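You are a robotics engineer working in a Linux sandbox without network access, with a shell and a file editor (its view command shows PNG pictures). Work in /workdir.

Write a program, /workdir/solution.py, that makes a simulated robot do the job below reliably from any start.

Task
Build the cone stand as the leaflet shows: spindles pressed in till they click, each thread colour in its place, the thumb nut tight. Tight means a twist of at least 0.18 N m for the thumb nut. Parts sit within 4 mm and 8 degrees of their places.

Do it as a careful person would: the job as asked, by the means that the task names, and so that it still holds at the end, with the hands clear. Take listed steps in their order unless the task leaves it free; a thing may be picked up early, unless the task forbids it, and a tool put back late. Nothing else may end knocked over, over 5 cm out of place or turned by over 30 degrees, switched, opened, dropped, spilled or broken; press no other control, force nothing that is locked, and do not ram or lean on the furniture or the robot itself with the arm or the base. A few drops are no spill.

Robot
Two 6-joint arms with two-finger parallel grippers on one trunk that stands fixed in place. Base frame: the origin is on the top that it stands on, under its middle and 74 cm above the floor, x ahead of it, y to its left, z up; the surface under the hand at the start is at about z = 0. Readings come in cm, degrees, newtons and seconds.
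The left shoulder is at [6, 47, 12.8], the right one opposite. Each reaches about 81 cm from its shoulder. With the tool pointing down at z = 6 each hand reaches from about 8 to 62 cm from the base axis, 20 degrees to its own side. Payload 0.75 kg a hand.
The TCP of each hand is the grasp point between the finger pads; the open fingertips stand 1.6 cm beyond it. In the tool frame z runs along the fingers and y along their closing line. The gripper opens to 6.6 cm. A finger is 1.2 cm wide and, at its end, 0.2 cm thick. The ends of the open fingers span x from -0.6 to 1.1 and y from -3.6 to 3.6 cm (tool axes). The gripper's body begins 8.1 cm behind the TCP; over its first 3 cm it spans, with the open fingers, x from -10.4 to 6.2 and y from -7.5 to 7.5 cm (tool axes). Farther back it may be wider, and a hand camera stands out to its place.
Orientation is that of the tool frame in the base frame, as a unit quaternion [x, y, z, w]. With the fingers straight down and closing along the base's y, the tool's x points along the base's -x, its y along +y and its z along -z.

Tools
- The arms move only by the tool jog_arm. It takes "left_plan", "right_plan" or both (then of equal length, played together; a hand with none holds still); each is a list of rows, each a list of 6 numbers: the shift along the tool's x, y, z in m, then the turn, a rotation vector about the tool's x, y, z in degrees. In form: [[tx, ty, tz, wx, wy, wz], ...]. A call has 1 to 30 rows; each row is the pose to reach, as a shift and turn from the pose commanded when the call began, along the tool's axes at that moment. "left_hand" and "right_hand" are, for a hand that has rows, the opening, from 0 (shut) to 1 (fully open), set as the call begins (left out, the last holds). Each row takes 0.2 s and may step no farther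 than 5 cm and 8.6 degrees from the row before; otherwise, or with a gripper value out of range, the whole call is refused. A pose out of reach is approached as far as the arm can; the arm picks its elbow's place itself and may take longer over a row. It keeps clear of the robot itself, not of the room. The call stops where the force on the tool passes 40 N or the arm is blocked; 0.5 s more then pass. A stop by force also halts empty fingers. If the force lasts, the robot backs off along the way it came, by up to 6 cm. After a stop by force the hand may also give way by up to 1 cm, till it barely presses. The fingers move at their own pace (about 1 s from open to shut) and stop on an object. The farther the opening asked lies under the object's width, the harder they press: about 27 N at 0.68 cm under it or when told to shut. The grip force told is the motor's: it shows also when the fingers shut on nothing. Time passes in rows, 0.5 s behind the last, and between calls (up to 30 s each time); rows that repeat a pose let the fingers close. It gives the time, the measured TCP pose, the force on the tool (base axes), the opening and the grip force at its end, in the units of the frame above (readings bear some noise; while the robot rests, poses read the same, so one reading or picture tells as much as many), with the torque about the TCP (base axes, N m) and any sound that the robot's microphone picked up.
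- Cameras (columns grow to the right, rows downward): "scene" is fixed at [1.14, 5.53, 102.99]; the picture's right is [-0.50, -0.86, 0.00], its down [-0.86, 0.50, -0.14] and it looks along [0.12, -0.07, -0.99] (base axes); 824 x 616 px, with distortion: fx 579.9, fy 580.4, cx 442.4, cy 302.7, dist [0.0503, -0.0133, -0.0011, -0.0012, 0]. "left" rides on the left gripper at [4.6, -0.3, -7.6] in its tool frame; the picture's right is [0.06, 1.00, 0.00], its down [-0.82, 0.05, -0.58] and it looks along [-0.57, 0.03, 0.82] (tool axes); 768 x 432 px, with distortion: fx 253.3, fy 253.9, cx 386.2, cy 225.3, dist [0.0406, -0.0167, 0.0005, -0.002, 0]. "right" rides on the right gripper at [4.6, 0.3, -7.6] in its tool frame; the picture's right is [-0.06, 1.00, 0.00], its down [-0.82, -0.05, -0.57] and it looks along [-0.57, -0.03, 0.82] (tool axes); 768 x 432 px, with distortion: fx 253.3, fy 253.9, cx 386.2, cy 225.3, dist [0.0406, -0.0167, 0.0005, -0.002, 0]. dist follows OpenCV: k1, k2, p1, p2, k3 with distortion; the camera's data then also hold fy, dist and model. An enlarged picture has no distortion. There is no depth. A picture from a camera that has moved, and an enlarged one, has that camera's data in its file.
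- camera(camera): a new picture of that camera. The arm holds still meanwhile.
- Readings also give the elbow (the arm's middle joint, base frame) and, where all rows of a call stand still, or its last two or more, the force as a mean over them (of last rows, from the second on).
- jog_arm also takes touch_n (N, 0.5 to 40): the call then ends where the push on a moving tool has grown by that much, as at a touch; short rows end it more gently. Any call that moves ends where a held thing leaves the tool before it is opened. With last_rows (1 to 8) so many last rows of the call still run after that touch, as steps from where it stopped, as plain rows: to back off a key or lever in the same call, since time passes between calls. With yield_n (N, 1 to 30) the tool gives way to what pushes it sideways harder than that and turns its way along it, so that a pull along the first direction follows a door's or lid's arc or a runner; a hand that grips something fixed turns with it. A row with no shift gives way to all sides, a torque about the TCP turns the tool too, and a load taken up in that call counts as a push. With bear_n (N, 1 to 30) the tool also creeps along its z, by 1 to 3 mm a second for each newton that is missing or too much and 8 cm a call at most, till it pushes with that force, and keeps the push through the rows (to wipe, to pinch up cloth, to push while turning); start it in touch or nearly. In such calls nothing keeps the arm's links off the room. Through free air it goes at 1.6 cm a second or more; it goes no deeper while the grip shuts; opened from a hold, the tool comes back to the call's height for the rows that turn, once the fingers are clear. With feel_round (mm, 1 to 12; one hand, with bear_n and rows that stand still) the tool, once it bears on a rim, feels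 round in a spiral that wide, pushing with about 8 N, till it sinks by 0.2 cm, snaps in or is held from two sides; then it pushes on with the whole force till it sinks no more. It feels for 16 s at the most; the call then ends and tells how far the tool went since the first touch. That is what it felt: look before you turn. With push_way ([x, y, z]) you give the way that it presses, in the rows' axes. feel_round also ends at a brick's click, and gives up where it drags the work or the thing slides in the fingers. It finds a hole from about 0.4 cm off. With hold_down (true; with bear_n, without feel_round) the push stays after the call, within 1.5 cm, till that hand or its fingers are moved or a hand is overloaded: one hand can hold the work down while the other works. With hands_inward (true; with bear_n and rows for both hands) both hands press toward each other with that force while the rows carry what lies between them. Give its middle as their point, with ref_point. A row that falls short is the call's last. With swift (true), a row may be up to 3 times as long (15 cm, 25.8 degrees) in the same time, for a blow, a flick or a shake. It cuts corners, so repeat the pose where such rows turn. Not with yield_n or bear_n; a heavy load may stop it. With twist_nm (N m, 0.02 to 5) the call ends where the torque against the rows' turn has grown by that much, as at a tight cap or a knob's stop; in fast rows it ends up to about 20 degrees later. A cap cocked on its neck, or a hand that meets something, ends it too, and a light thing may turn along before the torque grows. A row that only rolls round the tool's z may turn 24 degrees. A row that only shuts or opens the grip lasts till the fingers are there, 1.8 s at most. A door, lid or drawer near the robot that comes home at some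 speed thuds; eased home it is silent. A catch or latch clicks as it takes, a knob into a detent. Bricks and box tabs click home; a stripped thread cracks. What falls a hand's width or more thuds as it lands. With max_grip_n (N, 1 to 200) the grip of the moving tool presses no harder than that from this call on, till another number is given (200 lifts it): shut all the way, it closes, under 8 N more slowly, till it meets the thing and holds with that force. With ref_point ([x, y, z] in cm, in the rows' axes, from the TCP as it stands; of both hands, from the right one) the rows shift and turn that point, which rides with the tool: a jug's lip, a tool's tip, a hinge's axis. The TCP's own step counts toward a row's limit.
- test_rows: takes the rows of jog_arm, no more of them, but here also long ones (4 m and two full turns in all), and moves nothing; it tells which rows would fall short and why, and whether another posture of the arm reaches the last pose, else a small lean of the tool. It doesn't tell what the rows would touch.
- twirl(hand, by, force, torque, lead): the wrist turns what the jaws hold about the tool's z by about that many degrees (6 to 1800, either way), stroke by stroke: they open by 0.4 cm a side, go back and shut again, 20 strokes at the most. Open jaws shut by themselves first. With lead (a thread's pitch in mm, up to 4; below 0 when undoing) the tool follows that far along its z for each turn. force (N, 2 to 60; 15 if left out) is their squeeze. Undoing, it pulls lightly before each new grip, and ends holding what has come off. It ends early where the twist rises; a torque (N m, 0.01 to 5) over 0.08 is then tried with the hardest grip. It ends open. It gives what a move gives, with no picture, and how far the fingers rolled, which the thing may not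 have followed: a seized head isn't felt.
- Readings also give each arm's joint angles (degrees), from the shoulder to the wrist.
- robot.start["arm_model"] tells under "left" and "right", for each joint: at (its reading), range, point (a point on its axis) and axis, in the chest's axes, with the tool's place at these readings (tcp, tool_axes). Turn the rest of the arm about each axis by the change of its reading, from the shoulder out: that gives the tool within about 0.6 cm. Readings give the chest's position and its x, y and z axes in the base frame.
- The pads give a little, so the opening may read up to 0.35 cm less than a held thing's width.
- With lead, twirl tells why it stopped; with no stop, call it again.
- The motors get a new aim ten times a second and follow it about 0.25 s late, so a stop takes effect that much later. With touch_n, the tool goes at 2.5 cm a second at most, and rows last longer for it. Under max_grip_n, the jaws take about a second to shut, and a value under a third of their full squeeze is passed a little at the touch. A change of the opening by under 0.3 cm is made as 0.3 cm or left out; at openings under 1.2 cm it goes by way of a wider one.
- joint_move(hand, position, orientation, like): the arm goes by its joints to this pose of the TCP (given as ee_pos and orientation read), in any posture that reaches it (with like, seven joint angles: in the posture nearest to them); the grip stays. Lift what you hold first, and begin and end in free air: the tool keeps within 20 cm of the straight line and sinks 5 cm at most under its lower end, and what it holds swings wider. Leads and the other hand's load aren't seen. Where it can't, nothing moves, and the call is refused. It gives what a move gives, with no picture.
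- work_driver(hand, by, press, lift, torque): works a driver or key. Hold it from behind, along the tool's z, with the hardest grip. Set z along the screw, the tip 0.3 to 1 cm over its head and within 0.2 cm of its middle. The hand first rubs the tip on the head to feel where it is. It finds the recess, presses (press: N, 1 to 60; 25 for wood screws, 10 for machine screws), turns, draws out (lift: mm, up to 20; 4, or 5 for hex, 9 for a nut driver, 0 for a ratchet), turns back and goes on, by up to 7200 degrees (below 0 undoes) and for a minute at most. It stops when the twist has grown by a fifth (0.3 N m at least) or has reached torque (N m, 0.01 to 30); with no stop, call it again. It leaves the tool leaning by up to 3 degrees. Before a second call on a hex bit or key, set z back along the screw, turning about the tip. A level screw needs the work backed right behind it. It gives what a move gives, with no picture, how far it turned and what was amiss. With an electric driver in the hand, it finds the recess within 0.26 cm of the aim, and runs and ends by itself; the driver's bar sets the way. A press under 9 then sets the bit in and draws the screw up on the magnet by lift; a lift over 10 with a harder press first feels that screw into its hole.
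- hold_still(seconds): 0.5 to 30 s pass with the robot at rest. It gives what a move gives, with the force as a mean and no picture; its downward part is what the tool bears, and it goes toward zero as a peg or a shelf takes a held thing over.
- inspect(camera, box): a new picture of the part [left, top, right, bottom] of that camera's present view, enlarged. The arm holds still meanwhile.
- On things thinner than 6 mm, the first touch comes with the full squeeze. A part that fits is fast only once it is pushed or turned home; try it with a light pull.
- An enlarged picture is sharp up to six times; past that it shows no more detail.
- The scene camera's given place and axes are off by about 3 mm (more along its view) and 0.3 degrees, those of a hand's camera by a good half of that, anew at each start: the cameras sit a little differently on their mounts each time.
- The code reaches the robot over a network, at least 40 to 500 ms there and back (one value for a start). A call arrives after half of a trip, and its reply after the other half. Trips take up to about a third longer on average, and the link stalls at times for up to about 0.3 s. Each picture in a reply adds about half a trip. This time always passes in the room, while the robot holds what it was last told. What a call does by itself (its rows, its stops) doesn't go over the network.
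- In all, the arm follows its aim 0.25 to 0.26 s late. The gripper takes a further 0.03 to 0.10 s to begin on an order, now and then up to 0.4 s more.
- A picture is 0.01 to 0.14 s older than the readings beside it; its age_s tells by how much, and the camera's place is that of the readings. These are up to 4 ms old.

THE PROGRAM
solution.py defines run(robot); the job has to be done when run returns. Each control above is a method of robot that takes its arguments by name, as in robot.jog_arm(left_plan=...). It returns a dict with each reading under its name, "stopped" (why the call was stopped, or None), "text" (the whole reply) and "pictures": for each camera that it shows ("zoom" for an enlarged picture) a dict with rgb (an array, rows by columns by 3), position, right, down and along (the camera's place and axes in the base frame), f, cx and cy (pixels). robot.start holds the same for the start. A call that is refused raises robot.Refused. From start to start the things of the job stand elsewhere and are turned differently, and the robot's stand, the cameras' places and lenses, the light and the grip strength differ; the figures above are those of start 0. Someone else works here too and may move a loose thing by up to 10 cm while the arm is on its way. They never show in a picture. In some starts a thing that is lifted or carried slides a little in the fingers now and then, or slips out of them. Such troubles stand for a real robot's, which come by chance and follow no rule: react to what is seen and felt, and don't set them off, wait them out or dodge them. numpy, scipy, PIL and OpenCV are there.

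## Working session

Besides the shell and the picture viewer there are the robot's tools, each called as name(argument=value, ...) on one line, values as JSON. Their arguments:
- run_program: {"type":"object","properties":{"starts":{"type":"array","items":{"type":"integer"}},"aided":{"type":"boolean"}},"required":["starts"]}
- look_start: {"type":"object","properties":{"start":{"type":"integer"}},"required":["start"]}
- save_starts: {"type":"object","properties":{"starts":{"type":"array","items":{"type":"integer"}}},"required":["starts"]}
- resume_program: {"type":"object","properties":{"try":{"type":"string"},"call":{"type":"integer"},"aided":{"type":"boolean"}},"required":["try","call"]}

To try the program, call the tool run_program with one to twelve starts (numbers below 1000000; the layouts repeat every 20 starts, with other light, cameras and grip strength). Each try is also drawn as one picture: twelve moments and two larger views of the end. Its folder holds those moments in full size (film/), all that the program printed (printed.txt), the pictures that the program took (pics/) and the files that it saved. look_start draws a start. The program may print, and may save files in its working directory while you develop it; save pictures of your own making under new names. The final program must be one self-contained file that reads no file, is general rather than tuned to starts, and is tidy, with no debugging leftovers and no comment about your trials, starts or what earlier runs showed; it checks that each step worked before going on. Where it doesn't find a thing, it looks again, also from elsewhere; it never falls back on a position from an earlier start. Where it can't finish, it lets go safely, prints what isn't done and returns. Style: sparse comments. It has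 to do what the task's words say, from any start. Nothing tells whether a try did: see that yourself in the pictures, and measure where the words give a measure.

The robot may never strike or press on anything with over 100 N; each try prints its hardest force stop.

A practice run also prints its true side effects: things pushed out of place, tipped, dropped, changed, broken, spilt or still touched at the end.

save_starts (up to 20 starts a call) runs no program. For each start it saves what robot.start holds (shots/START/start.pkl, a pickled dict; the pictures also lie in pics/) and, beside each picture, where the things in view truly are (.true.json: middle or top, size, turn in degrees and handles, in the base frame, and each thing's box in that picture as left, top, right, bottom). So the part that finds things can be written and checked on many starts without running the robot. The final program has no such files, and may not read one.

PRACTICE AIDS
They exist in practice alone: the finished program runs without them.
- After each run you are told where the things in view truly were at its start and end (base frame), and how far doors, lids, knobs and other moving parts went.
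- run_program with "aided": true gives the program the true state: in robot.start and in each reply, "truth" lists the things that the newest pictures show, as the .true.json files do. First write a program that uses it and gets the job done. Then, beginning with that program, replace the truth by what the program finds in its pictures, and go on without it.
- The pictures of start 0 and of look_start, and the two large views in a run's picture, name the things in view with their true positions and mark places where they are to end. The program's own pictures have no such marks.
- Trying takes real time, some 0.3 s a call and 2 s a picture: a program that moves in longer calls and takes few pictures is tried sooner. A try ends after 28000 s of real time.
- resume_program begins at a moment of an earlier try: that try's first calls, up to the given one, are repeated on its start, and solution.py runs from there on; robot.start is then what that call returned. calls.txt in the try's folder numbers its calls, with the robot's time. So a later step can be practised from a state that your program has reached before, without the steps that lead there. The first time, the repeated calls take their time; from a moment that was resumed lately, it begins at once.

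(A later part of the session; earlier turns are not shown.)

```bash
cd /workdir; cat src/f_cal.py src/g_find.py
```

```text
# ---------------------------------------------------------------- calibration

def fit_fingers(arm, view):
    """Places the camera on the hand by where the fingers show."""
    changes, (matched,) = align([(view, finger_edges(arm.gap), lambda D: inv(arm.told_mount) @ D[0])],
                                [(0.2, 0.2, 0.25, 0.1, 0.1, 0.1)], (0.5, 0.35, 0.2, 0.1, 0.08))
    if matched.mean() > 0.6:
        arm.mount = pose(-changes[0][:3, 3]) @ arm.told_mount
    DEV.note('fingers', arm.name, changes[0][:3, 3], matched.mean())  #dev


def sighting(arm, target, heading, tilt, distance, off_axis=16):
    """The tool pose from which the camera sees the target just over the fingertips."""
    R = lean(heading, tilt)
    return pose(target - put(R, arm.mount[:3, 3] + distance * spin(-off_axis, 1)[:3, 2]), R)


def find_camera(room, arm, view, base, slack):
    """The camera's true pose from a picture of the base, when it may be turned by up to slack degrees."""
    tone = cv2.GaussianBlur(view.tone('white'), (0, 0), 1.5)
    rim = BASE.fixed[(BASE.fixed[:, 9] == 1)]
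    inner, outer = (put(inv(view.T) @ base.T, rim[:, :3] + side * 0.4 * rim[:, 6:9]) for side in (-1, 1))
    sweep = np.arange(-slack, slack + 0.1, 0.7)
    turns = turn(box(sweep, sweep, np.linspace(-slack, slack, 7) * 0.7))
    fingers = np.zeros(tone.shape, np.float32)
    for finger in np.split(hand_solid(round(arm.gap, 1)).corners[:2 * len(FINGER)], 2):
        corners = put(inv(arm.mount), finger[finger[:, 2] > -6])
        cv2.fillConvexPoly(fingers, cv2.convexHull(view.pixels(corners).astype(np.int32)), 1)
    inner, outer = (view.pixels(np.einsum('kij,nj->kni', turns, points)) for points in (inner, outer))
    clear = view.shows(outer) & (view.sample(inner, fingers) + view.sample(outer, fingers) == 0)
    scores = np.where(clear, np.tanh(view.sample(inner, tone) - view.sample(outer, tone)), 0.4).mean(1)
    start, best = view.T, (view.T, np.zeros(1, bool))
    for _ in range(4):
        R = turns[scores.argmax()]
        scores[norm(turns - R, axis=(1, 2)) < 0.08] = -1
        view.T = start @ pose(R=R.T)
        for spread, reaches in ((1.5, (1.0, 0.7, 0.5, 0.3)), (0.7, (0.3, 0.2, 0.15))):
            M = inv(view.T) @ base.T
            edges = edges_in(view, BASE, base.T, room.screens([base, arm]))
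            changes, (matched,) = align([(view, edges, lambda D: inv(D[0]) @ M)], [spread * np.repeat((1, 3), 3)], reaches)
            view.T = view.T @ changes[0]
        if share_of([matched]) > share_of([best[1]]):
            best = view.T, matched
        if share_of([best[1]]) > 0.7:
            break
    view.T = best[0]
    return best


def calibrate(room, arm):
    """Learns the joints' offsets from pictures of the base, and gives these."""
    base = room.base
    target = put(base.T, (0, 0, PLATE))
    outward = heading_of(target - arm.shoulder)
    seen, views = [], []

    def misfit(x):
        errors = [x[:6] / 2.5, x[6:] / (0.9, 0.9, 0.3)]
        for u, T, distance in seen:
            error = inv(T) @ pose(x[6:]) @ arm.forward(u + x[:6]) @ arm.mount
            errors += [error[:3, 3] / 0.3, angles(error) / 0.5, (put(error, (0, 0, distance)) - (0, 0, distance)) / 0.15]
        return np.concatenate(errors)

    for swing, tilt, distance, off_axis in ((0, 15, 30, 22), (55, 10, 25, 18), (0, 42, 27, 16), (-50, 25, 27, 18),
                                            (15, 8, 38, 40), (25, 25, 30, 18), (-25, 15, 32, 25)):
        T = sighting(arm, target, outward + swing * arm.side, tilt, distance, off_axis)
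        u = arm.joints_for(T)
        if len(seen) == 5 or not arm.reaches(u) or room.clearance(arm, u, WIDEST, room.cloud(arm)) < 2.5:
            continue
        room.travel(arm, T, WIDEST)
        view = arm.look()
        if not seen:
            fit_fingers(arm, view)
            view.T, view.mount = arm.tool @ arm.mount, arm.mount
        T, matched = find_camera(room, arm, view, base, 8 if len(seen) < 1 else 4)
        DEV.note('cal', arm.name, swing, tilt, matched.mean(), matched.sum(), (T - arm.tool @ arm.mount)[:3, 3], angles(T @ inv(arm.tool @ arm.mount)))  #dev
        if matched.sum() > 45 and matched.mean() > 0.6:
            seen.append((arm.u, T, distance))
            views.append(view)
            x = least_squares(misfit, np.zeros(9), loss='soft_l1').x
            arm.offsets, arm.shift = x[:6], x[6:]
    DEV.note('offsets', arm.name, arm.offsets, arm.shift)  #dev
    DEV.keep('cal', (arm.name, seen, arm.mount))  #dev
    if len(seen) < 3:
        raise Trouble('the %s camera does not find the base' % arm.name)
    return views


# ---------------------------------------------------------------- finding things

def grounded(kind, R, place, floor):
    """The pose of a part that is turned as R, touches the floor and has its middle over the place."""
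    T = pose(R=R) @ pose(-kind.solid.middle)
    return pose((*place[:2], floor - put(T, kind.solid.corners)[:, 2].min())) @ T


def resting(kind, place, yaw, fallen=False, floor=MAT):
    """The pose of a part that stands or lies on its side."""
    R = spin(yaw)
    if fallen:
        z0, r0, z1, r1, _ = kind.flanks[0]
        R = R @ spin(90 + np.degrees(np.arctan2(r0 - r1, z1 - z0)), 0)
    return grounded(kind, R, place, floor)


def spindle_holes(room):
    return ([room.all(BLOCK)[0].T @ pose(hole) for hole in BLOCK_HOLES]
            + [room.base.T @ pose((*hole, SPINDLE_FOOT + 0.4)) for hole in HOLES])


def footings(room, view, kind, T, floor):
    """The poses that look like T in the view and in which the part would rest. The floor is for parts that stay put."""
    middle, upright = put(T, kind.solid.middle), T[2, 2] > 0.8
    if upright or not kind.round:
        axis = T[:3, abs(T[2, :3]).argmax()]
        T = about(middle, tipped(axis * np.sign(axis[2]), UP)) @ T

    def lowered(T, height):
        ray = middle - view.T[:3, 3]
        return pose(ray * (height - put(T, kind.solid.corners)[:, 2].min()) / ray[2]) @ T

    if kind in (BASE, LEAFLET, BLOCK):
        return [lowered(T, floor)]
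    if kind is SPINDLE and upright:
        foot = lowered(T, floor)[:3, 3]
        rests = [hole[:3, 3] for hole in spindle_holes(room)] + [np.r_[foot[:2], height] for height in room.floors(foot)]
        return [lowered(T, rest[2]) for rest in rests if norm((foot - rest) * (1, 1, 3)) < 2.5]
    if kind is MAST:
        on_rests = RESTS.distance(room.mat.T, put(lowered(T, 0.9), kind.solid.cloud)) < 0.1
        return [lowered(T, RESTS.high[2] if on_rests else MAT)]
    found = [lowered(T, height) for height in (MAT, 0, *TOPS.values())
             if height in room.floors(put(lowered(T, height), kind.solid.middle))]
    place, radius = put(lowered(T, MAT / 2), kind.solid.middle), kind.solid.high[0]
    beyond = room.mat.beyond(place)
    for side in np.flatnonzero((beyond > -0.6) & (beyond.max() < radius + 2)) if upright and kind.round else ():
        outward = room.mat.T[:3, side] * np.sign(room.mat.T[:3, side] @ (place - room.mat.middle))
        run = radius + np.clip(beyond[side] - 0.2 * kind.solid.middle[2], 0, radius)
        found.append(lowered(about(middle, tipped(UP, UP + outward * MAT / run)) @ T, 0))
    return found


def refine(view, kind, T, screens, rise=0.3, tilt=0.5, reaches=(0.6, 0.4, 0.25, 0.15)):
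    """Fits a part's edges, starting from T. Gives the share of them that match and its pose."""
    middle = put(T, kind.solid.middle)
    changes, matched = align([(view, edges_in(view, kind, T, screens), lambda D: inv(view.T) @ about(middle, D[0]) @ T)],
                             [(0.6, 0.6, rise, tilt, tilt, 0.01 if kind.round and T[2, 2] > 0.9 else 5)], reaches)
    return share_of(matched), about(middle, changes[0]) @ T


def visible(view, kind, T, screens):
    return in_sight(view, put(T, kind.fixed[::3, :3]), screens).mean()


def spot(room, view, kind, poses, radius, but=(), moved=False):
    """The likeliest part of that kind round the poses that is not known yet: its merit and its pose."""
    screens, floor = room.screens(but), put(poses[0], kind.solid.corners)[:, 2].min()
    step = 0.6 if norm(kind.solid.high - kind.solid.low) > 16 and kind is not MAST else 0.35

    def doubt(T):
        middle = put(T, kind.solid.middle)
        missed = sum(other is kind and norm(place - middle) < 2.5 for other, place in room.misses)
        far = np.clip(0.012 * (room.mat.beyond(middle).max() - 5) if room.mat else 0, 0, 0.15)
        return far + 0.08 * missed + (0.3 * max(0.7 - room.novelty(put(T, kind.solid.cloud[::5])), 0) if moved else 0)

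    def appraised(T):
        share, T = refine(view, kind, T, screens, *((0.05, 0.1) if kind is SPINDLE else (0.25, 2.5 if kind.round else 0.1)))
        crowded = (moved or radius > 5) and any(other.kind.solid.distance(other.T, put(T, kind.solid.cloud)) < -0.5
                                                for other in room.things if other not in but)
        return (share + outline_scores(view, kind, T, np.zeros((1, 3)), step, screens)[0]) / 2 - doubt(T) - 0.15 * crowded, T

    found = []
    scanned = sorted(scan(view, kind, poses, radius, step)[:400], key=lambda pair: 2 * doubt(pair[1]) - pair[0])
    for T in poses[:1] * (radius < 5) + [T for _, T in scanned]:
        if len(found) == 6:
            break
        if not room.taken(put(T, kind.solid.middle), but) and visible(view, kind, T, screens) > 0.4:
            options = [appraised(F) for F in footings(room, view, kind, T, floor) if not room.taken(put(F, kind.solid.middle), but)]
            found += [likeliest(options)] if options else []
    DEV.cands = np.array([f[0] for f in sorted(found, key=lambda pair: -pair[0])])  #dev
    for merit, T in sorted(found, key=lambda pair: -pair[0])[:2]:
        if 0.45 < merit < 0.8:
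            along = np.outer((-2.4, -1.2, 1.2, 2.4) if kind in (SPINDLE, MAST) and abs(T[2, 2]) < 0.5 else (), T[:3, 2])
            found += [appraised(pose(shift) @ T) for shift in np.r_[lathe((0, 2 * step), sides=4), along]]
    return likeliest(found)


def likeliest(found):
    return max(found, key=lambda pair: pair[0], default=(0, None))


PARTS = [('base', BASE, 1), ('leaflet', LEAFLET, 1), ('spindle block', BLOCK, 1), ('red cone', CONES[0], 1),
         ('yellow cone', CONES[1], 1), ('blue cone', CONES[2], 1), ('guide bar', BAR, 1), ('foam pad', PAD, 3),
         ('cone holder', HOLDER, 3), ('mast', MAST, 1), ('thumb nut', NUT, 1)]


def stances(kind, place, any_way=False, floor=MAT):
    """The ways in which a part may rest at the place: as laid out, or in any way."""
    if kind is LEAFLET:
        return [resting(kind, place, 0, floor=0)]
    if not any_way:
        yaws = (0,) if kind.round or kind is BLOCK else (0, 180)
        return [resting(kind, place, yaw, kind is MAST, RESTS.high[2] if kind is MAST else floor) for yaw in yaws]
    if kind.round:
        fallen = range(0, 180 if kind is SPINDLE else 360, 12) if kind.flanks else ()
        return [resting(kind, place, 0, floor=floor)] + [resting(kind, place, yaw, True, floor) for yaw in fallen]
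    return [resting(kind, place, yaw, kind is MAST, floor) for yaw in range(0, 360, 5)]


def swivelled(kind, T, most):
    """T, and the poses in which the part would rest there if it had been pushed round by up to that much."""
    middle = put(T, kind.solid.middle)
    if kind.round and T[2, 2] > 0.9:
        return [T] + stances(kind, middle) * bool(T[2, 2] < 0.999)
    return [about(middle, spin(angle)) @ T for angle in sorted(range(-most, most + 1, 5), key=abs)]


def survey(room, views, least, any_way=False, parts=PARTS):
    """Adds the parts that are still unknown and show in the views. Gives the names of those that stay unknown."""
    missing = []
    for name, kind, count in parts:
        for _ in range(count - len(room.all(kind))):
            place, radius = ((50, 0), 18) if kind is LEAFLET else ((26, 0), 44)
            merit, T = likeliest([spot(room, view, kind, stances(kind, place, any_way), radius) for view in views])
            if merit < least:
                missing.append(name)
                break
            DEV.note('found', name, merit, put(T, kind.solid.middle), heading_of(T[:3, 0]), DEV.cands[:3])  #dev
            room.things.append(Thing(name, kind, T))
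            if kind is BLOCK:
                block = room.things[-1]
                room.things += [Thing('spindle', SPINDLE, block.T @ pose(hole), block) for hole in BLOCK_HOLES]
    return missing


def rise_over(room, arm, target):
    """Brings the arm's camera well above the target; whether it can get there."""
    poses = [sighting(arm, target, heading, tilt, 32) for heading in range(0, 360, 20) for tilt in (0, 15, 30, 45)]
    cloud = room.cloud(arm)
    for T in sorted(poses, key=lambda T: arm.strain(T) + T[2, 2] * 4)[:12]:
        if arm.strain(T) < 9 and room.clearance(arm, arm.joints_for(T), WIDEST, cloud) > 2:
            with suppress(Trouble):
                room.travel(arm, T, WIDEST)
            return True
    return False


def overview(room, arm, first=()):
    """Pictures of the first places and of the arm's side of the table by its own camera."""
    for target in [*first, *(np.array([x, y * arm.side, 0]) for x, y in ((32, 24), (12, 22), (38, 5)))]:
        if rise_over(room, arm, target):
            yield arm.look()


def refresh(room, view):
    """Follows the loose things that have been moved, as far as the view shows them."""
    held = [arm.held for arm in room.arms]
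    for thing in room.things:
        kind, screens = thing.kind, room.screens([thing])
        if thing.carrier or thing in held or kind is LEAFLET or visible(view, kind, thing.T, screens) < 0.5:
            continue
        if refine(view, kind, thing.T, screens, reaches=(0.6, 0.4, 0.25))[0] > 0.5:
            continue
        merit, T = spot(room, view, kind, swivelled(kind, thing.T, 30), 12, [thing] + room.riders(thing), True)
        DEV.note('refresh', thing.name, merit, T is not None and (T - thing.T)[:3, 3])  #dev
        if merit > 0.75 and norm(put(T, kind.solid.middle) - thing.middle) > 1.5:
            room.move(thing, T)


def looks_round(room, place):
    """Pictures of the table: by the scene camera with the arms out of the way, then by the free hands' cameras."""
    for arm in room.arms:
        room.park(arm)
    yield room.scene()
    for arm in sorted(room.arms, key=lambda arm: norm(arm.shoulder - place)):
        if not arm.held:
            yield from overview(room, arm, [place])
            room.park(arm)


def look_again(room, thing):
    """Finds a thing that has been moved or has fallen: the pose on which the views agree best."""
    kind, own = thing.kind, [thing] + room.riders(thing)
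    searches = [([T], 1.5, False) for T in [thing.T] + (spindle_holes(room) if kind is SPINDLE else [])]
    searches += [(stances(kind, thing.middle, True), 14, True), (stances(kind, room.mat.middle), 46, True)]
    if kind.round:
        searches += [(stances(kind, room.all(support)[0].middle, True, top), 11, True) for support, top in TOPS.items()]
    views, guesses = [], []
    for view in looks_round(room, thing.middle):
        refresh(room, view)
        screens = room.screens(own)
        for T, moved, merits in guesses:
            if visible(view, kind, T, screens) > 0.6:
                merits.append(spot(room, view, kind, [T], 1.5, own, moved)[0])
        for poses, radius, moved in searches + [(stances(kind, room.mat.middle, True), 44, True)] * (not views):
            merit, T = spot(room, view, kind, poses, radius, own, moved)
            if merit: DEV.note('again', thing.name, radius, len(poses), DEV.cands, merit, put(T, kind.solid.middle), T[:3, 2], room.novelty(put(T, kind.solid.cloud[::5])))  #dev
            if merit > 0.55:
                guesses.append((T, moved, [merit] + [spot(room, other, kind, [T], 1.5, own, moved)[0] for other, hiding in views
                                                     if visible(other, kind, T, hiding) > 0.6]))
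            if merit > 0.85:
                break
        views.append((view, screens))
        rating, T = likeliest([((sum(merits) + max(merits) + 0.4) / (len(merits) + 2), T) for T, _, merits in guesses])
        DEV.note('rating', rating, rating and put(T, kind.solid.middle))  #dev
        if rating > 0.7:
            break
    if rating > 0.52 and (kind is not BASE or norm((T - thing.T)[:2]) > 1.5):
        room.move(thing, T)
        thing.carrier = None
```

```bash
cd /workdir; cat src/h_pick.py
```

```text
# ---------------------------------------------------------------- grasping

PINCH = np.array([0.45, 0, 0.9])
HOVER = 5.5


class Grip:
    """A way to hold a part: the tool's pose in the part's frame."""

    def __init__(self, kind, point, width, heading, tilt, cost):
        self.T = pose(point) @ lean(heading, tilt) @ pose(-PINCH)
        self.T = raised(self.T, max(0, (0.5 if kind is NUT else 0.25) - put(self.T, FINGER)[:, 2].min()))
        self.centred = norm(point[:2]) < 1
        self.width, self.cost = width, cost + (abs(tilt) / 30) ** 1.5 + (tilt < 0)
        self.openings = {min(width + 1.3, WIDEST): 1.5, min(width + 2.2, WIDEST): 0}
        self.fits = hand_solid(round(max(self.openings), 1)).distance(self.T, kind.solid.cloud, HAND_MARGINS) > 0.15


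@lru_cache(None)
def grips(kind):
    tilts = (0, 10, 20, 28, 35, 42, 50, 57, 64, 70, -10, -20, -30, -40, -50, -60) + (78, 86, 95, -70, -80, -95) * bool(kind.flanks)
    if kind is BAR:
        spots = [((0, 0, 0.6), 2.6, 0, 0), ((-3.5, 0, 0.6), 1.3, 0, 0)]
        spots += [((-6.4, y, 0.6), 1.8, 90, abs(y) / 4) for y in (-2.8, 2.8, -6.8, 6.8)]
        found = [Grip(kind, point, width, heading + back, tilt, cost)
                 for point, width, heading, cost in spots for back in (0, 180) for tilt in tilts]
    else:
        spots = {SPINDLE: ((4.0, 1.0), (5.5, 1.0), (7.0, 1.0)), PAD: ((0.5, 5.6),), HOLDER: ((3.2, 2.8), (3.9, 2.8), (1.6, 3.4)),
                 MAST: ((13.5, 1.4), (12, 1.4), (15, 1.4), (17, 1.4)), NUT: ((1.0, 2.6),)}.get(kind, ((6.6, 4.4), (4.2, 4.8), (2.0, 5.15)))
        found = [Grip(kind, (0, 0, height), width, 0, tilt, k + 2 * (width > spots[0][1]))
                 for k, (height, width) in enumerate(spots) for tilt in tilts]
    return [grip for grip in found if grip.fits]


def floor_under(thing):
    return np.clip(thing.corners[:, 2].min(), 0, MAT)


def pick_poses(thing, grip):
    """The poses of the tool for a grip, each with the pose from which it comes."""
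    kind, floor = thing.kind, floor_under(thing)
    for end, S in product([thing.T] + [thing.T @ kind.flip] * (kind is SPINDLE and not thing.carrier), kind.spins):
        T = end @ S @ grip.T
        if T[2, 2] < -0.3 and abs(T[2, 1]) < 0.3:
            T = raised(T, np.clip(floor + 0.2 - put(T, FINGER)[:, 2].min(), 0, 0.6))
            yield T, T @ pose((0, 0, -HOVER)), raised(T, 3.5)


class Seat:
    """Where a part goes: its pose on a carrier, and how far it slides on from the mouth."""

    def __init__(self, carrier, place, entry, drops=(0.0,)):
        self.carrier, self.place, self.entry, self.drops = carrier, place, entry, drops

    @property
    def T(self):
        return self.carrier.T @ self.place

    def above(self, T, height):
        return pose(height * self.carrier.T[:3, 2]) @ T

    def height_of(self, thing):
        return (thing.T[:3, 3] - self.T[:3, 3]) @ self.carrier.T[:3, 2]


def place_poses(kind, seat, grasp, drop=0.0):
    """The seated poses of the tool, each with the poses that it passes."""
    for S in kind.spins:
        T = seat.T @ S @ grasp
        yield seat.above(T, drop), seat.above(T, seat.entry + 2), seat.above(T, drop) @ pose((0, 0, -4))


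def easiest(room, arm, options, opening, cloud, floor, limit=np.inf, margin=MARGIN):
    """The option, a list of poses, with least strain and most room: (cost, its first pose)."""
    best = limit, None
    for strain, poses in options:
        if strain >= best[0]:
            break
        clear = 9
        for T in poses:
            clear = min(clear, room.clearance(arm, arm.joints_for(T), opening, cloud, floor=floor))
            if clear < margin:
                break
        if clear >= margin and strain + 3 * max(0, 0.8 - clear) < best[0]:
            best = strain + 3 * max(0, 0.8 - clear), poses[0]
    return best


def by_strain(arm, options):
    options = [(max(arm.strain(T) for T in poses), poses) for poses in options]
    return sorted((option for option in options if option[0] < np.inf), key=lambda option: option[0])


def placing(room, arm, kind, seat, grasp, opening, cloud, limit=np.inf):
    """The best way to seat a part: (cost, the tool's seated pose, the height over it at which to let go)."""
    best = limit, None, 0
    for drop in seat.drops:
        options = by_strain(arm, place_poses(kind, seat, grasp, drop))
        cost, T = easiest(room, arm, options, opening, cloud, MAT - 0.2, best[0] - drop)
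        if T is not None:
            best = cost + drop, seat.above(T, -drop), drop
    return best


def plan(room, things, seat, limit):
    """The best way under the limit to take one of the things to the seat: its cost and (thing, arm, grip, opening, pose)."""
    kind, clouds = things[0].kind, {thing: room.cloud(but=[thing]) for thing in things}
    choices = []
    for arm, grip in product(room.arms, [grip for grip in grips(kind) if grip.cost < limit and (grip.centred or not seat.entry)]):
        places = by_strain(arm, place_poses(kind, seat, grip.T))
        for thing in things if places else ():
            picks = by_strain(arm, pick_poses(thing, grip))
            for opening, extra in grip.openings.items() if picks else ():
                choices.append((grip.cost + extra + picks[0][0] + places[0][0], thing, arm, grip, opening, picks))
    best = None
    for bound, thing, arm, grip, opening, picks in sorted(choices, key=lambda choice: choice[0]):
        if bound >= limit:
            break
        cost = grip.cost + grip.openings[opening]
        more, T = easiest(room, arm, picks, opening, clouds[thing], floor_under(thing), limit - cost, thing.margin)
        if T is not None:
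            cost += more
            more, at, _ = placing(room, arm, kind, seat, grip.T, min(grip.width + 1, WIDEST), clouds[thing], limit - cost)
            if at is not None:
                limit, best = cost + more, (thing, arm, grip, opening, T)
    return limit, best


def free_places(room, thing, R=None):
    """Seats on the mat with room for the thing, the roomiest and nearest first. It is tilted as R, else as it would rest."""
    kind, cloud = thing.kind, put(inv(room.mat.T), room.cloud(but=[thing]))
    cloud = cloud[cloud[:, 2] < 3]
    if R is None:
        R = resting(kind, (0, 0), 0, kind in (SPINDLE, MAST) or bool(kind.flanks) and thing.T[2, 2] < 0.6)
    places = []
    for yaw in [0] if kind.round and R[2, 2] > 0.999 else range(0, 360, 30):
        stance = grounded(kind, spin(yaw) @ R, (0, 0), MAT)
        half = abs(put(stance, kind.solid.corners)[:, :2]).max(0)
        for place in box(range(-12, 13, 3), range(-30, 31, 3), (0,)):
            T = pose(place) @ stance
            if (abs(place[:2]) + np.minimum(half, 4) < BOARD.solid.high[:2] - 0.5).all():
                spare = kind.solid.distance(T, cloud)
                if spare > 1.5 and not room.taken(put(room.mat.T, place + 1.5 * UP), [thing]):
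                    places.append((norm((put(room.mat.T, place) - thing.middle)[:2]) - 10 * spare, T))
    return [Seat(room.mat, T, 0) for _, T in sorted(places, key=lambda pair: pair[0])]


@contextmanager
def supposing(poses):
    present = {thing: thing.T for thing in poses}
    for thing in poses:
        thing.T = poses[thing]
    yield
    for thing in poses:
        thing.T = present[thing]


def stopover(room, thing, seat, later=()):
    """A place to which the thing can be taken now, and from which to its seat when things stand as they will later."""
    cloud, floor = room.cloud(but=[thing]), floor_under(thing)
    if all(easiest(room, arm, by_strain(arm, pick_poses(thing, grip)), min(grip.openings), cloud, floor, 20, thing.margin)[1] is None
           for grip, arm in product(grips(thing.kind), room.arms)):
        return None
    places = free_places(room, thing)
    best = 30, None
    for batch in (places[k::len(places) // 30 + 1] for k in range(len(places) // 30 + 1)):
        onward = []
        for place in batch:
            with supposing({**dict(later), thing: place.T}):
                onward.append(plan(room, [thing], seat, 12)[0])
        for k in np.argsort(np.floor(onward), kind='stable')[:sum(np.array(onward) < 12)][:12]:
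            cost, way = plan(room, [thing], batch[k], best[0] - onward[k] - 1)
            if way:
                best = cost + onward[k], batch[k]
        if best[1]:
            DEV.cost = best[0]  #dev
            return best[1]


def sight(room, view, thing, radius, either_end=False):
    """The pose within the radius in which the thing matches the view best: the share of its edges that do, and the pose."""
    kind, screens, reaches = thing.kind, room.screens([thing]), (0.4, 0.25, 0.12, 0.08)
    guesses, found = [thing.T] + [thing.T @ kind.flip] * either_end, []
    if kind is SPINDLE and not thing.carrier:
        guesses += [raised(thing.T, rise) for rise in (-1.9, 1.9)]  # in a hole of the block or on its top
    elif kind.round and thing.T[2, 2] < 0.5:
        guesses += stances(kind, thing.middle)
    for guess in guesses:
        merit, seen = spot(room, view, kind, swivelled(kind, guess, 15), radius, [thing])
        if merit > 0.4:
            for T in footings(room, view, kind, seen, put(guess, kind.solid.corners)[:, 2].min()):
                aslant, rod = 0.8 < T[2, 2] < 0.999, kind in (SPINDLE, MAST)
                for slide in np.arange(-3, 3.1, 0.6) if rod and abs(T[2, 2]) < 0.5 else (0,):
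                    found.append(refine(view, kind, T @ pose(slide * UP), screens, 0.05 if rod else 0.2, 3 if aslant else 0.1, reaches))
            share, T = refine(view, kind, seen, screens, 0.4, 8, reaches)
            found += [(share - 0.15, T)] * bool(kind is not SPINDLE or T[2, 2] < 0.5)
            DEV.cands = np.array([merit, max(f[0] for f in found) if found else 0])  #dev

    def evidence(share, T):
        kept = (T[:3, 2] @ thing.T[:3, 2] > 0) - min(norm(put(T, kind.solid.middle) - thing.middle), 2) / 2
        return (share - 0.55) * visible(view, kind, T, screens) + 0.02 * kept

    return max(found, key=lambda pair: evidence(*pair), default=(0, None))


def locate(room, arm, thing, either_end=False):
    """Finds the thing again with the hand's camera."""
    near = (thing.corners[:, None] + box((-2.5, 2.5), (-2.5, 2.5), (0,))).reshape(-1, 3)
    for radius, points in ((4 if either_end else 2.5, near), (13, None)):
        view = arm.look(points)
        share, T = sight(room, view, thing, radius, either_end)
        if share: DEV.note('locate', thing.name, DEV.cands, share, 'moved', (T - thing.T)[:3, 3], 'z', T[2, 3], 'tilt', angle_of(T[:3, 2], UP)); refine(view, thing.kind, T, room.screens([thing]), 0.01, 0.01, (0.08,)); DEV.shot(thing.name)  #dev
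        if share > 0.5:
            thing.T = T
            return
    room.misses.append((thing.kind, thing.middle))
    raise Lost(thing)


def look_over(room, thing):
    """Finds the thing again from well above, where all of it shows."""
    for arm in sorted(room.arms, key=lambda arm: norm(arm.shoulder - thing.middle)):
        if rise_over(room, arm, thing.middle):
            return locate(room, arm, thing, thing.kind is MAST)


def close_on(arm, T, width, squeeze):
    """Goes in to T and shuts the fingers; whether they have met something that wide."""
    arm.slide(T @ pose((0, 0, -2.2)))
    arm.trim(T @ pose((0, 0, -2.2)), PINCH, 0.2, 1)
    arm.slide(T, 0.7)
    if arm.force[2] > 9:  # the fingertips stand on the table
        T = raised(T, np.clip(put(arm.tool, PINCH)[2] - put(T, PINCH)[2] + 0.15, 0.1, 0.5))
        arm.play([arm.joints_for(raised(T, 0.3))] * 2)
    arm.trim(T, PINCH, 0.1, 3)
    DEV.note('  at', put(arm.tool, PINCH) - put(T, PINCH), 'F', arm.force)  #dev
    if norm(put(arm.tool, PINCH) - put(T, PINCH)) > 0.7:
        return False
    arm.jaws(0, max_grip_n=squeeze)
    return width - 0.8 < arm.gap < width + 0.6


def pick(room, things, seat):
    """Takes one of the things with a grip that suits the seat. Gives the arm, or None if there is no such grip."""
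    if things[0].kind is MAST:
        look_over(room, things[0])
    for attempt in range(4):
        cost, choice = plan(room, things, seat, 20)
        if not choice:
            return None
        thing, arm, grip, opening, T = choice
        DEV.note('plan', thing.name, arm.name, cost, opening, 'tilt', angle_of(grip.T[:3, 2], -UP), 'at', put(grip.T, PINCH), arm.joints_for(T))  #dev
        if thing.kind.solid.distance(raised(thing.T, 3.5), room.other(arm).cloud()) < 3:
            room.park(room.other(arm))
        room.travel(arm, T @ pose((0, 0, -HOVER)), opening)
        before, middle = thing.T, thing.middle
        locate(room, arm, thing)
        T = thing.T @ inv(before) @ T
        if norm(thing.middle - middle) < 1.3 and norm(angles(thing.T @ inv(before))) < 5 + 4 * attempt and arm.strain(T) < np.inf:
            break
    else:
        raise Trouble('the %s does not keep still' % thing.name)
    if not close_on(arm, T, grip.width, 12 if thing.kind is PAD else 200):
        arm.failures.append(arm.joints_for(T))
        arm.jaws(opening)
        arm.slide(T @ pose((0, 0, -HOVER)))
        raise Trouble('the fingers missed the %s' % thing.name)
    if thing.T[:3, 2] @ (T @ inv(grip.T))[:3, 2] < 0:
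        thing.T = thing.T @ thing.kind.flip
    miss = put(inv(T), put(arm.tool, PINCH)) - PINCH
    DEV.note('grip', thing.name, arm.gap, grip.width, miss, arm.squeeze)  #dev
    arm.held, arm.grasp, arm.width = thing, inv(thing.T) @ T @ pose(miss * (1, 0, 1)), arm.gap
    thing.carrier = None
    arm.slide(raised(arm.tool, 3.5), 1.0)
    return arm
```

```bash
cd /workdir; cat src/i_fit.py
```

```text
# ---------------------------------------------------------------- fitting parts

STANDOFF = 2.2
PLAY = {BASE: (0.05, 0.05, 0.005, 0.01, 0.01, 0.2), SPINDLE: (0.01, 0.01, 0.01, 0.7, 0.7, 0.01),
        MAST: (0.01, 0.01, 0.01, 0.4, 0.4, 0.5), BAR: (0.03, 0.03, 0.08, 1.2, 1.2, 1), NUT: (0.02, 0.02, 0.2, 0.5, 0.5, 0.01)}
OTHER_PLAY = 0.1, 0.1, 0.2, 0.8, 0.8, 0.01
IN_HAND = 0.12, 0.03, 0.12, 0.4, 1.3, 0.4
HAND_ERROR = 0.15, 0.15, 0.13, 0.27, 0.27, 0.27


def watch(room, watcher, point, known):
    """Brings a free hand's camera to where it sees the point, if possible across the known heading; whether it did."""
    cloud, screens = room.cloud(watcher), room.screens([watcher])
    targets = point + box((-0.8, 0.8), (-0.8, 0.8), (-0.9, 0.3, 1.6))
    poses = [sighting(watcher, point, heading, tilt, distance, off_axis) for heading in range(0, 360, 15)
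             for tilt, off_axis in ((10, 32), (25, 28), (40, 22), (55, 16), (66, 16)) for distance in (21, 27, 34)]
    options = []
    for T in poses + [watcher.tool]:
        ray = put(T, watcher.mount[:3, 3]) - point
        if angle_of(-ray, put(pose(R=T), spin(-24, 1)[:3, 2])) < 17:
            alike = max(0, abs((heading_of(ray) - known) % 180 - 90) - 25) / 10
            stays = np.allclose(T, watcher.tool)
            options.append((watcher.strain(T) + norm(ray) / 12 + abs(angle_of(ray, UP) - 58) / 25 + alike - 1.5 * stays, T))
    best = 14, None
    for cost, T in sorted(options, key=lambda option: option[0]):
        if cost >= best[0]:
            break
        eye = put(T, watcher.mount[:3, 3])
        hidden = np.any([solid.hides(put(inv(at), targets), put(inv(at), eye), grown) for solid, at, grown in screens], 0)
        cost += 8 * hidden.mean()
        if cost < best[0] and room.clearance(watcher, watcher.joints_for(T), WIDEST, cloud) > 2.2:
            best = cost, T
    DEV.note('watch', best[0], best[1] is not None and np.array([heading_of(put(best[1], watcher.mount[:3, 3]) - point), angle_of(put(best[1], watcher.mount[:3, 3]) - point, UP)]).round())  #dev
    if best[1] is not None and not np.allclose(best[1], watcher.tool):
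        room.travel(watcher, best[1], WIDEST)
    return best[1] is not None


def rough_shift(links, shifts, index):
    """The shift at which most edges match for one of the changes of the links, given the shifts of the others."""
    D = [pose(shift) for shift in shifts]
    links = [(view, edges, lambda own, place=place: place(D[:index] + own + D[index + 1:])) for view, edges, place in links]
    best, enough = (0.35, np.zeros(3)), 0.68 if sum(len(edges) for _, edges, _ in links) > 150 else 0.86
    for shift in sorted(0.55 * box(*[(0, -1, 1)] * 3), key=norm)[:19]:
        (change,), matched = align(links, [(0.25, 0.25, 0.25, 0.05, 0.05, 0.05)], (0.45, 0.3, 0.2), np.r_[shift, 0, 0, 0])
        if share_of(matched) > best[0] + 0.04:
            best = share_of(matched), change[:3, 3]
        if best[0] > enough:
            break
    return best[1]


def gauge(room, arm, views, marks, scales):
    """Fits the marks, the held part and the poses of the cameras to the views, of which the first is the arm's.

    Gives the share of the edges that matched for each of these things.
    """
    held = [arm.held] * bool(arm.held)
    things = marks + held
    spreads = [PLAY.get(mark.kind, OTHER_PLAY) for mark in marks] + [IN_HAND] * len(held) + [HAND_ERROR] * len(views)
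    for scale in scales:
        tools = {view: view.T @ inv(view.mount) for view in views}

        def tool(D, view):
            return tools[view] @ D[len(things) + views.index(view)]

        def placed(D, thing):
            if thing is arm.held:
                return tool(D, views[0]) @ about(PINCH, D[len(marks)]) @ inv(arm.grasp)
            T = thing.T
            while thing in marks:
                T, thing = about(thing.T[:3, 3], D[marks.index(thing)]) @ T, thing.carrier
            return T

        def link(thing, view):
            other = views[-1] if view is views[0] else views[0]
            edges = edges_in(view, thing.kind, thing.T, room.screens([thing] + room.arms) + other.hand_screen)
            return view, edges, lambda D: inv(tool(D, view) @ view.mount) @ placed(D, thing)

        links = {(thing, view): link(thing, view) for thing in things for view in views}
        start = np.zeros((len(spreads), 6))
        for k in range(len(views))[::-1] if scale == 1 else ():
            seen = [links[mark, views[k]] for mark in marks]
            if held and k == 0 < len(views) - 1 and sum(len(edges) for _, edges, _ in seen) < 8:
                seen = [links[arm.held, view] for view in views[1:]]
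            start[len(things) + k, :3] = rough_shift(seen, start[:, :3], len(things) + k)
        D, matched = align(list(links.values()), scale * np.array(spreads), scale * np.array([0.55, 0.4, 0.3, 0.22]), start)
        if scale < 1: DEV.shot('gauge ' + things[-1].name)  #dev
        DEV.note('  gauge', *[x for t, d in zip([t.name[-4:] for t in things] + ['cam'] * 3, D) for x in (t, np.r_[d[:3, 3], angles(d)])], ' '.join('%d/%d' % (m.sum(), len(m)) for m in matched), 'rough', start[len(things):, :3].ravel() if scale == 1 else '')  #dev
        shares = {thing: share_of(matched[i * len(views):(i + 1) * len(views)]) for i, thing in enumerate(things)}
        poses = {thing: placed(D, thing) for thing in things if shares[thing] > 0.35}
        for thing, T in poses.items():
            room.move(thing, T)
            if thing is arm.held:
                arm.grasp = inv(T) @ tool(D, views[0])
        for k, view in enumerate(views):
            if share_of(matched[k::len(views)]) > 0.4:
                view.T = tool(D, view) @ view.mount
        arm.trust(views[0])
    if len(views) > 1:
        room.other(arm).trust(views[-1])
    return shares


def find_in_hand(room, arm, views, enough):
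    """Looks for the held part wherever it may have slid or swung between the fingers."""
    part, screens, pinch = arm.held, room.screens([arm.held]), arm.tool @ pose(PINCH)
    step = min(55 / norm(part.corners - pinch[:3, 3], axis=1).max(), 10)
    slips = box((0, -0.8, 0.8, -1.6, 1.6), step * np.arange(-80 // step, 80 / step + 1), (0, 0.8, 1.6, 2.4, -0.8))
    best = 0.5, part.T
    for x, swing, z in sorted(slips, key=lambda slip: norm(slip * (1, 0.025, 0.6)))[:280]:
        M = spin(swing, 1) @ pose((x, 0, z)) @ inv(pinch) @ part.T
        links = [(view, edges_in(view, part.kind, pinch @ M, screens), lambda D, view=view: inv(view.T) @ pinch @ D[0] @ M)
                 for view in views]
        D, matched = align(links, [(0.25, 0.03, 0.25, 0.4, 3, 0.4)], (0.6, 0.35, 0.2, 0.1))
        if share_of(matched) > best[0] + 0.03:
            best = share_of(matched), pinch @ D[0] @ M
        if best[0] > enough:
            break
    DEV.note('  in hand', best[0], (inv(pinch) @ best[1] @ inv(part.T) @ pinch)[:3, 3], angles(inv(pinch) @ best[1] @ inv(part.T) @ pinch))  #dev
    arm.grasp = inv(best[1]) @ arm.tool
    arm.follow()


def measure(room, arm, seat, sides=1):
    """Measures a seat and the parts at it with the hand's camera, and with the other hand's from so many sides."""
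    base, watcher, mouth = room.base, room.other(arm), put(seat.T, seat.entry * UP)
    near = mouth + box((-6, 6), (-6, 6), (-3, 6))
    views, known = [], heading_of(arm.tool[:3, 1]) + 90
    for _ in range(sides):
        if watch(room, watcher, mouth, known):
            views.append(watcher.look(np.vstack([near, base.corners]) if mouth[2] < 15 else near))
            known = heading_of(views[-1].T[:3, 3] - mouth)
    views.insert(0, arm.look())
    marks = [base] + [thing for thing in room.riders(base) if norm((thing.T[:3, 3] - mouth)[:2]) < 2.5]
    shares = gauge(room, arm, views, marks, (1, 0.4))
    if max(shares[mark] for mark in marks) < 0.4:
        if sides == 2:
            raise Lost(base)
        return measure(room, arm, seat, 2)
    enough = 0.78 if arm.held and arm.held.kind in (SPINDLE, MAST) else 0.62  # a rod that has slid differs only at its ends
    if arm.held and shares[arm.held] < enough:
        find_in_hand(room, arm, views, enough + 0.08)
        shares = gauge(room, arm, views, marks, (0.4,))
    return shares


def line_up(room, arm, seat, sides):
    """Brings the held part over its seat, and measures both."""
    part = arm.held
    for _ in range(4):
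        _, T, drop = placing(room, arm, part.kind, seat, arm.grasp, min(arm.width + 1, WIDEST), room.cloud(but=[part]))
        if T is None:
            raise Unfit('the %s cannot be fitted as it is held' % part.name)
        turned = inv(seat.T) @ T @ inv(arm.grasp)
        aside = pose(2.4 * T[:3, 1] * np.sign(T[:3, 1] @ (arm.shoulder - T[:3, 3])) * (part.kind is BAR))  # or it hides the mast
        room.travel(arm, aside @ seat.above(T, seat.entry + STANDOFF))
        shares = measure(room, arm, seat, sides)
        off = inv(aside @ seat.above(seat.T @ turned @ arm.grasp, seat.entry + STANDOFF)) @ arm.tool
        DEV.note('lined', part.name, np.array(list(shares.values())), off[:3, 3], angles(off), 'release', drop)  #dev
        if shares[part] < 0.45 or shares[seat.carrier] < 0.35 and sides == 1:
            sides = 2
        elif norm(off[:3, 3]) < 1.6 and norm(angles(off)) < 5:
            return Insertion(room, arm, seat, turned, drop)
    raise Unfit('the %s does not show over its place' % part.name)


class Insertion:
    """A held part on its way into its seat. Heights count from the mouth that it is to pass."""

    def __init__(self, room, arm, seat, turned, drop=0.0):
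        self.room, self.arm, self.part, self.seat = room, arm, arm.held, seat
        self.turned, self.drop = turned, drop
        self.mouth, self.aside = seat.entry, np.eye(4)

    def goal(self, height):
        return self.seat.above(self.seat.T @ self.aside @ self.turned @ self.arm.grasp, self.mouth + height)

    @property
    def foot(self):
        return inv(self.arm.grasp)[:3, 3]

    @property
    def height(self):
        return self.seat.height_of(self.part) - self.mouth

    def sink(self, depth, step=0.25):
        """Lets the part down in steps till it is that deep or stalls."""
        stalls = 0
        while self.height > -depth and stalls < (2 if self.height < 0.2 else 4):
            before = self.height
            self.arm.creep(self.goal(max(before - step, -depth - 0.25)), self.foot)
            stalls = stalls + 1 if self.height > before - max(0.1, 0.25 * min(step, before + depth)) else 0
        DEV.note('  sunk', self.height, put(inv(self.seat.T), self.part.T[:3, 3])[:2], 'Fz', self.arm.force[2])  #dev

    def tap(self, depth, attempt, count=3, lift=0.45):
        """Taps the foot on and round the mouth, wider with each attempt, till it sinks in that deep; whether it did."""
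        for k in range(count):
            self.aside = pose(put(spin(137 * (count * attempt + k)), (min(0.06 + 0.02 * attempt, 0.18) * (k > 0), 0, 0)))
            self.sink(depth + 0.2)
            self.aside, touch = np.eye(4), self.height
            if touch < -depth:
                return True
            for _ in range(2):
                if self.height < touch + 0.2:
                    self.arm.play([self.arm.steered(self.goal(max(touch, 0) + lift), self.foot)] * 2)
        return False

    def is_in(self, depth):
        """Whether the cameras see the part in the mouth, and not just pushed aside in the fingers."""
        share = measure(self.room, self.arm, self.seat)[self.part]
        off = inv(self.seat.T) @ self.part.T
        DEV.note('  is in', share, self.height, off[:2, 3], angle_of(off[:3, 2], UP))  #dev
        return share > 0.4 and self.height < 0.3 - depth and norm(off[:2, 3]) < 0.6 and angle_of(off[:3, 2], UP) < 12

    def press(self, forces, depth):
        """Presses down ever harder till it clicks or is that deep."""
        for newtons in forces:
            self.arm.bear(self.goal(self.height), self.foot, newtons)
            DEV.note('  press', newtons, self.height, put(inv(self.seat.T), self.part.T[:3, 3])[:2], 'Fz', self.arm.force[2])  #dev
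            if self.arm.clicked or self.arm.reply['stopped'] or self.height < -depth:
                break


def enter(room, arm, seat, depth):
    """Leads the held part that deep into the seat's mouth."""
    for attempt in range(7):
        insertion = line_up(room, arm, seat, 2 if attempt or arm.held.kind is NUT else 1)
        arm.slide(insertion.goal(0.8), 0.6)
        if insertion.tap(depth, attempt) and insertion.is_in(depth):
            return insertion
        arm.slide(raised(arm.tool, seat.entry + STANDOFF - max(seat.height_of(arm.held), 0)), 0.8)
    raise Unfit('the %s does not go in' % arm.held.name)


def let_go(arm, back=4):
    arm.held = None
    arm.relax()
    arm.jaws(min(arm.width + 1.1, WIDEST))
    arm.slide(arm.tool @ pose((0, 0, -back)), 1.0)


def withdraw(room, arm):
    """Draws the hand straight out of whatever it is at: up with a part in it, else backward."""
    if not arm.held and arm.squeeze > 2 and arm.gap > 0.6:
        arm.jaws(min(arm.gap + 1.5, WIDEST))
    arm.relax()
    cloud = room.cloud(but=[arm.held])
    for distance in range(12):
        T = raised(arm.tool, distance) if arm.held else arm.tool @ pose((0, 0, -distance))
        if room.clearance(arm, arm.joints_for(T), arm.gap, cloud, arm.load) > 1:
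            if distance and arm.strain(T) < np.inf:
                arm.slide(T, 1.0)
            break


def confirm(room, arm, part, seat):
    """Checks that a part that has left the hand sits in its place."""
    for sides in (1, 2):
        part.T, part.carrier = seat.T, seat.carrier
        share = measure(room, arm, seat, sides).get(part, 0)
        DEV.note('SEATED?', part.name, share, (inv(seat.T) @ part.T)[:3, 3], angles(inv(seat.T) @ part.T)); dev_near(part)  #dev
        if share > 0.5 and abs(seat.height_of(part)) < (0.7 if part.kind is BAR else 0.35):  # the bar hangs askew at first
            return
    raise Lost(part)


def set_down(room, arm, places):
    """Puts the held part on the first of the places that the arm can take it to."""
    part, cloud = arm.held, room.cloud(but=[arm.held])
    topples = part.kind is MAST and abs(part.T[2, 2]) > 0.5
    for place in places + ([] if topples else free_places(room, part, part.T)[:150]):
        _, T, _ = placing(room, arm, part.kind, place, arm.grasp, min(arm.width + 1.1, WIDEST), cloud, 12)
        if T is not None:
            break
    else:
        raise Trouble('there is no place for the %s' % part.name)
    room.travel(arm, raised(T, 3))
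    insertion = Insertion(room, arm, place, inv(place.T) @ T @ inv(arm.grasp))
    insertion.sink(-0.6, 0.8)
    insertion.sink(0.4)
    let_go(arm)
    part.T = place.T @ insertion.turned
```

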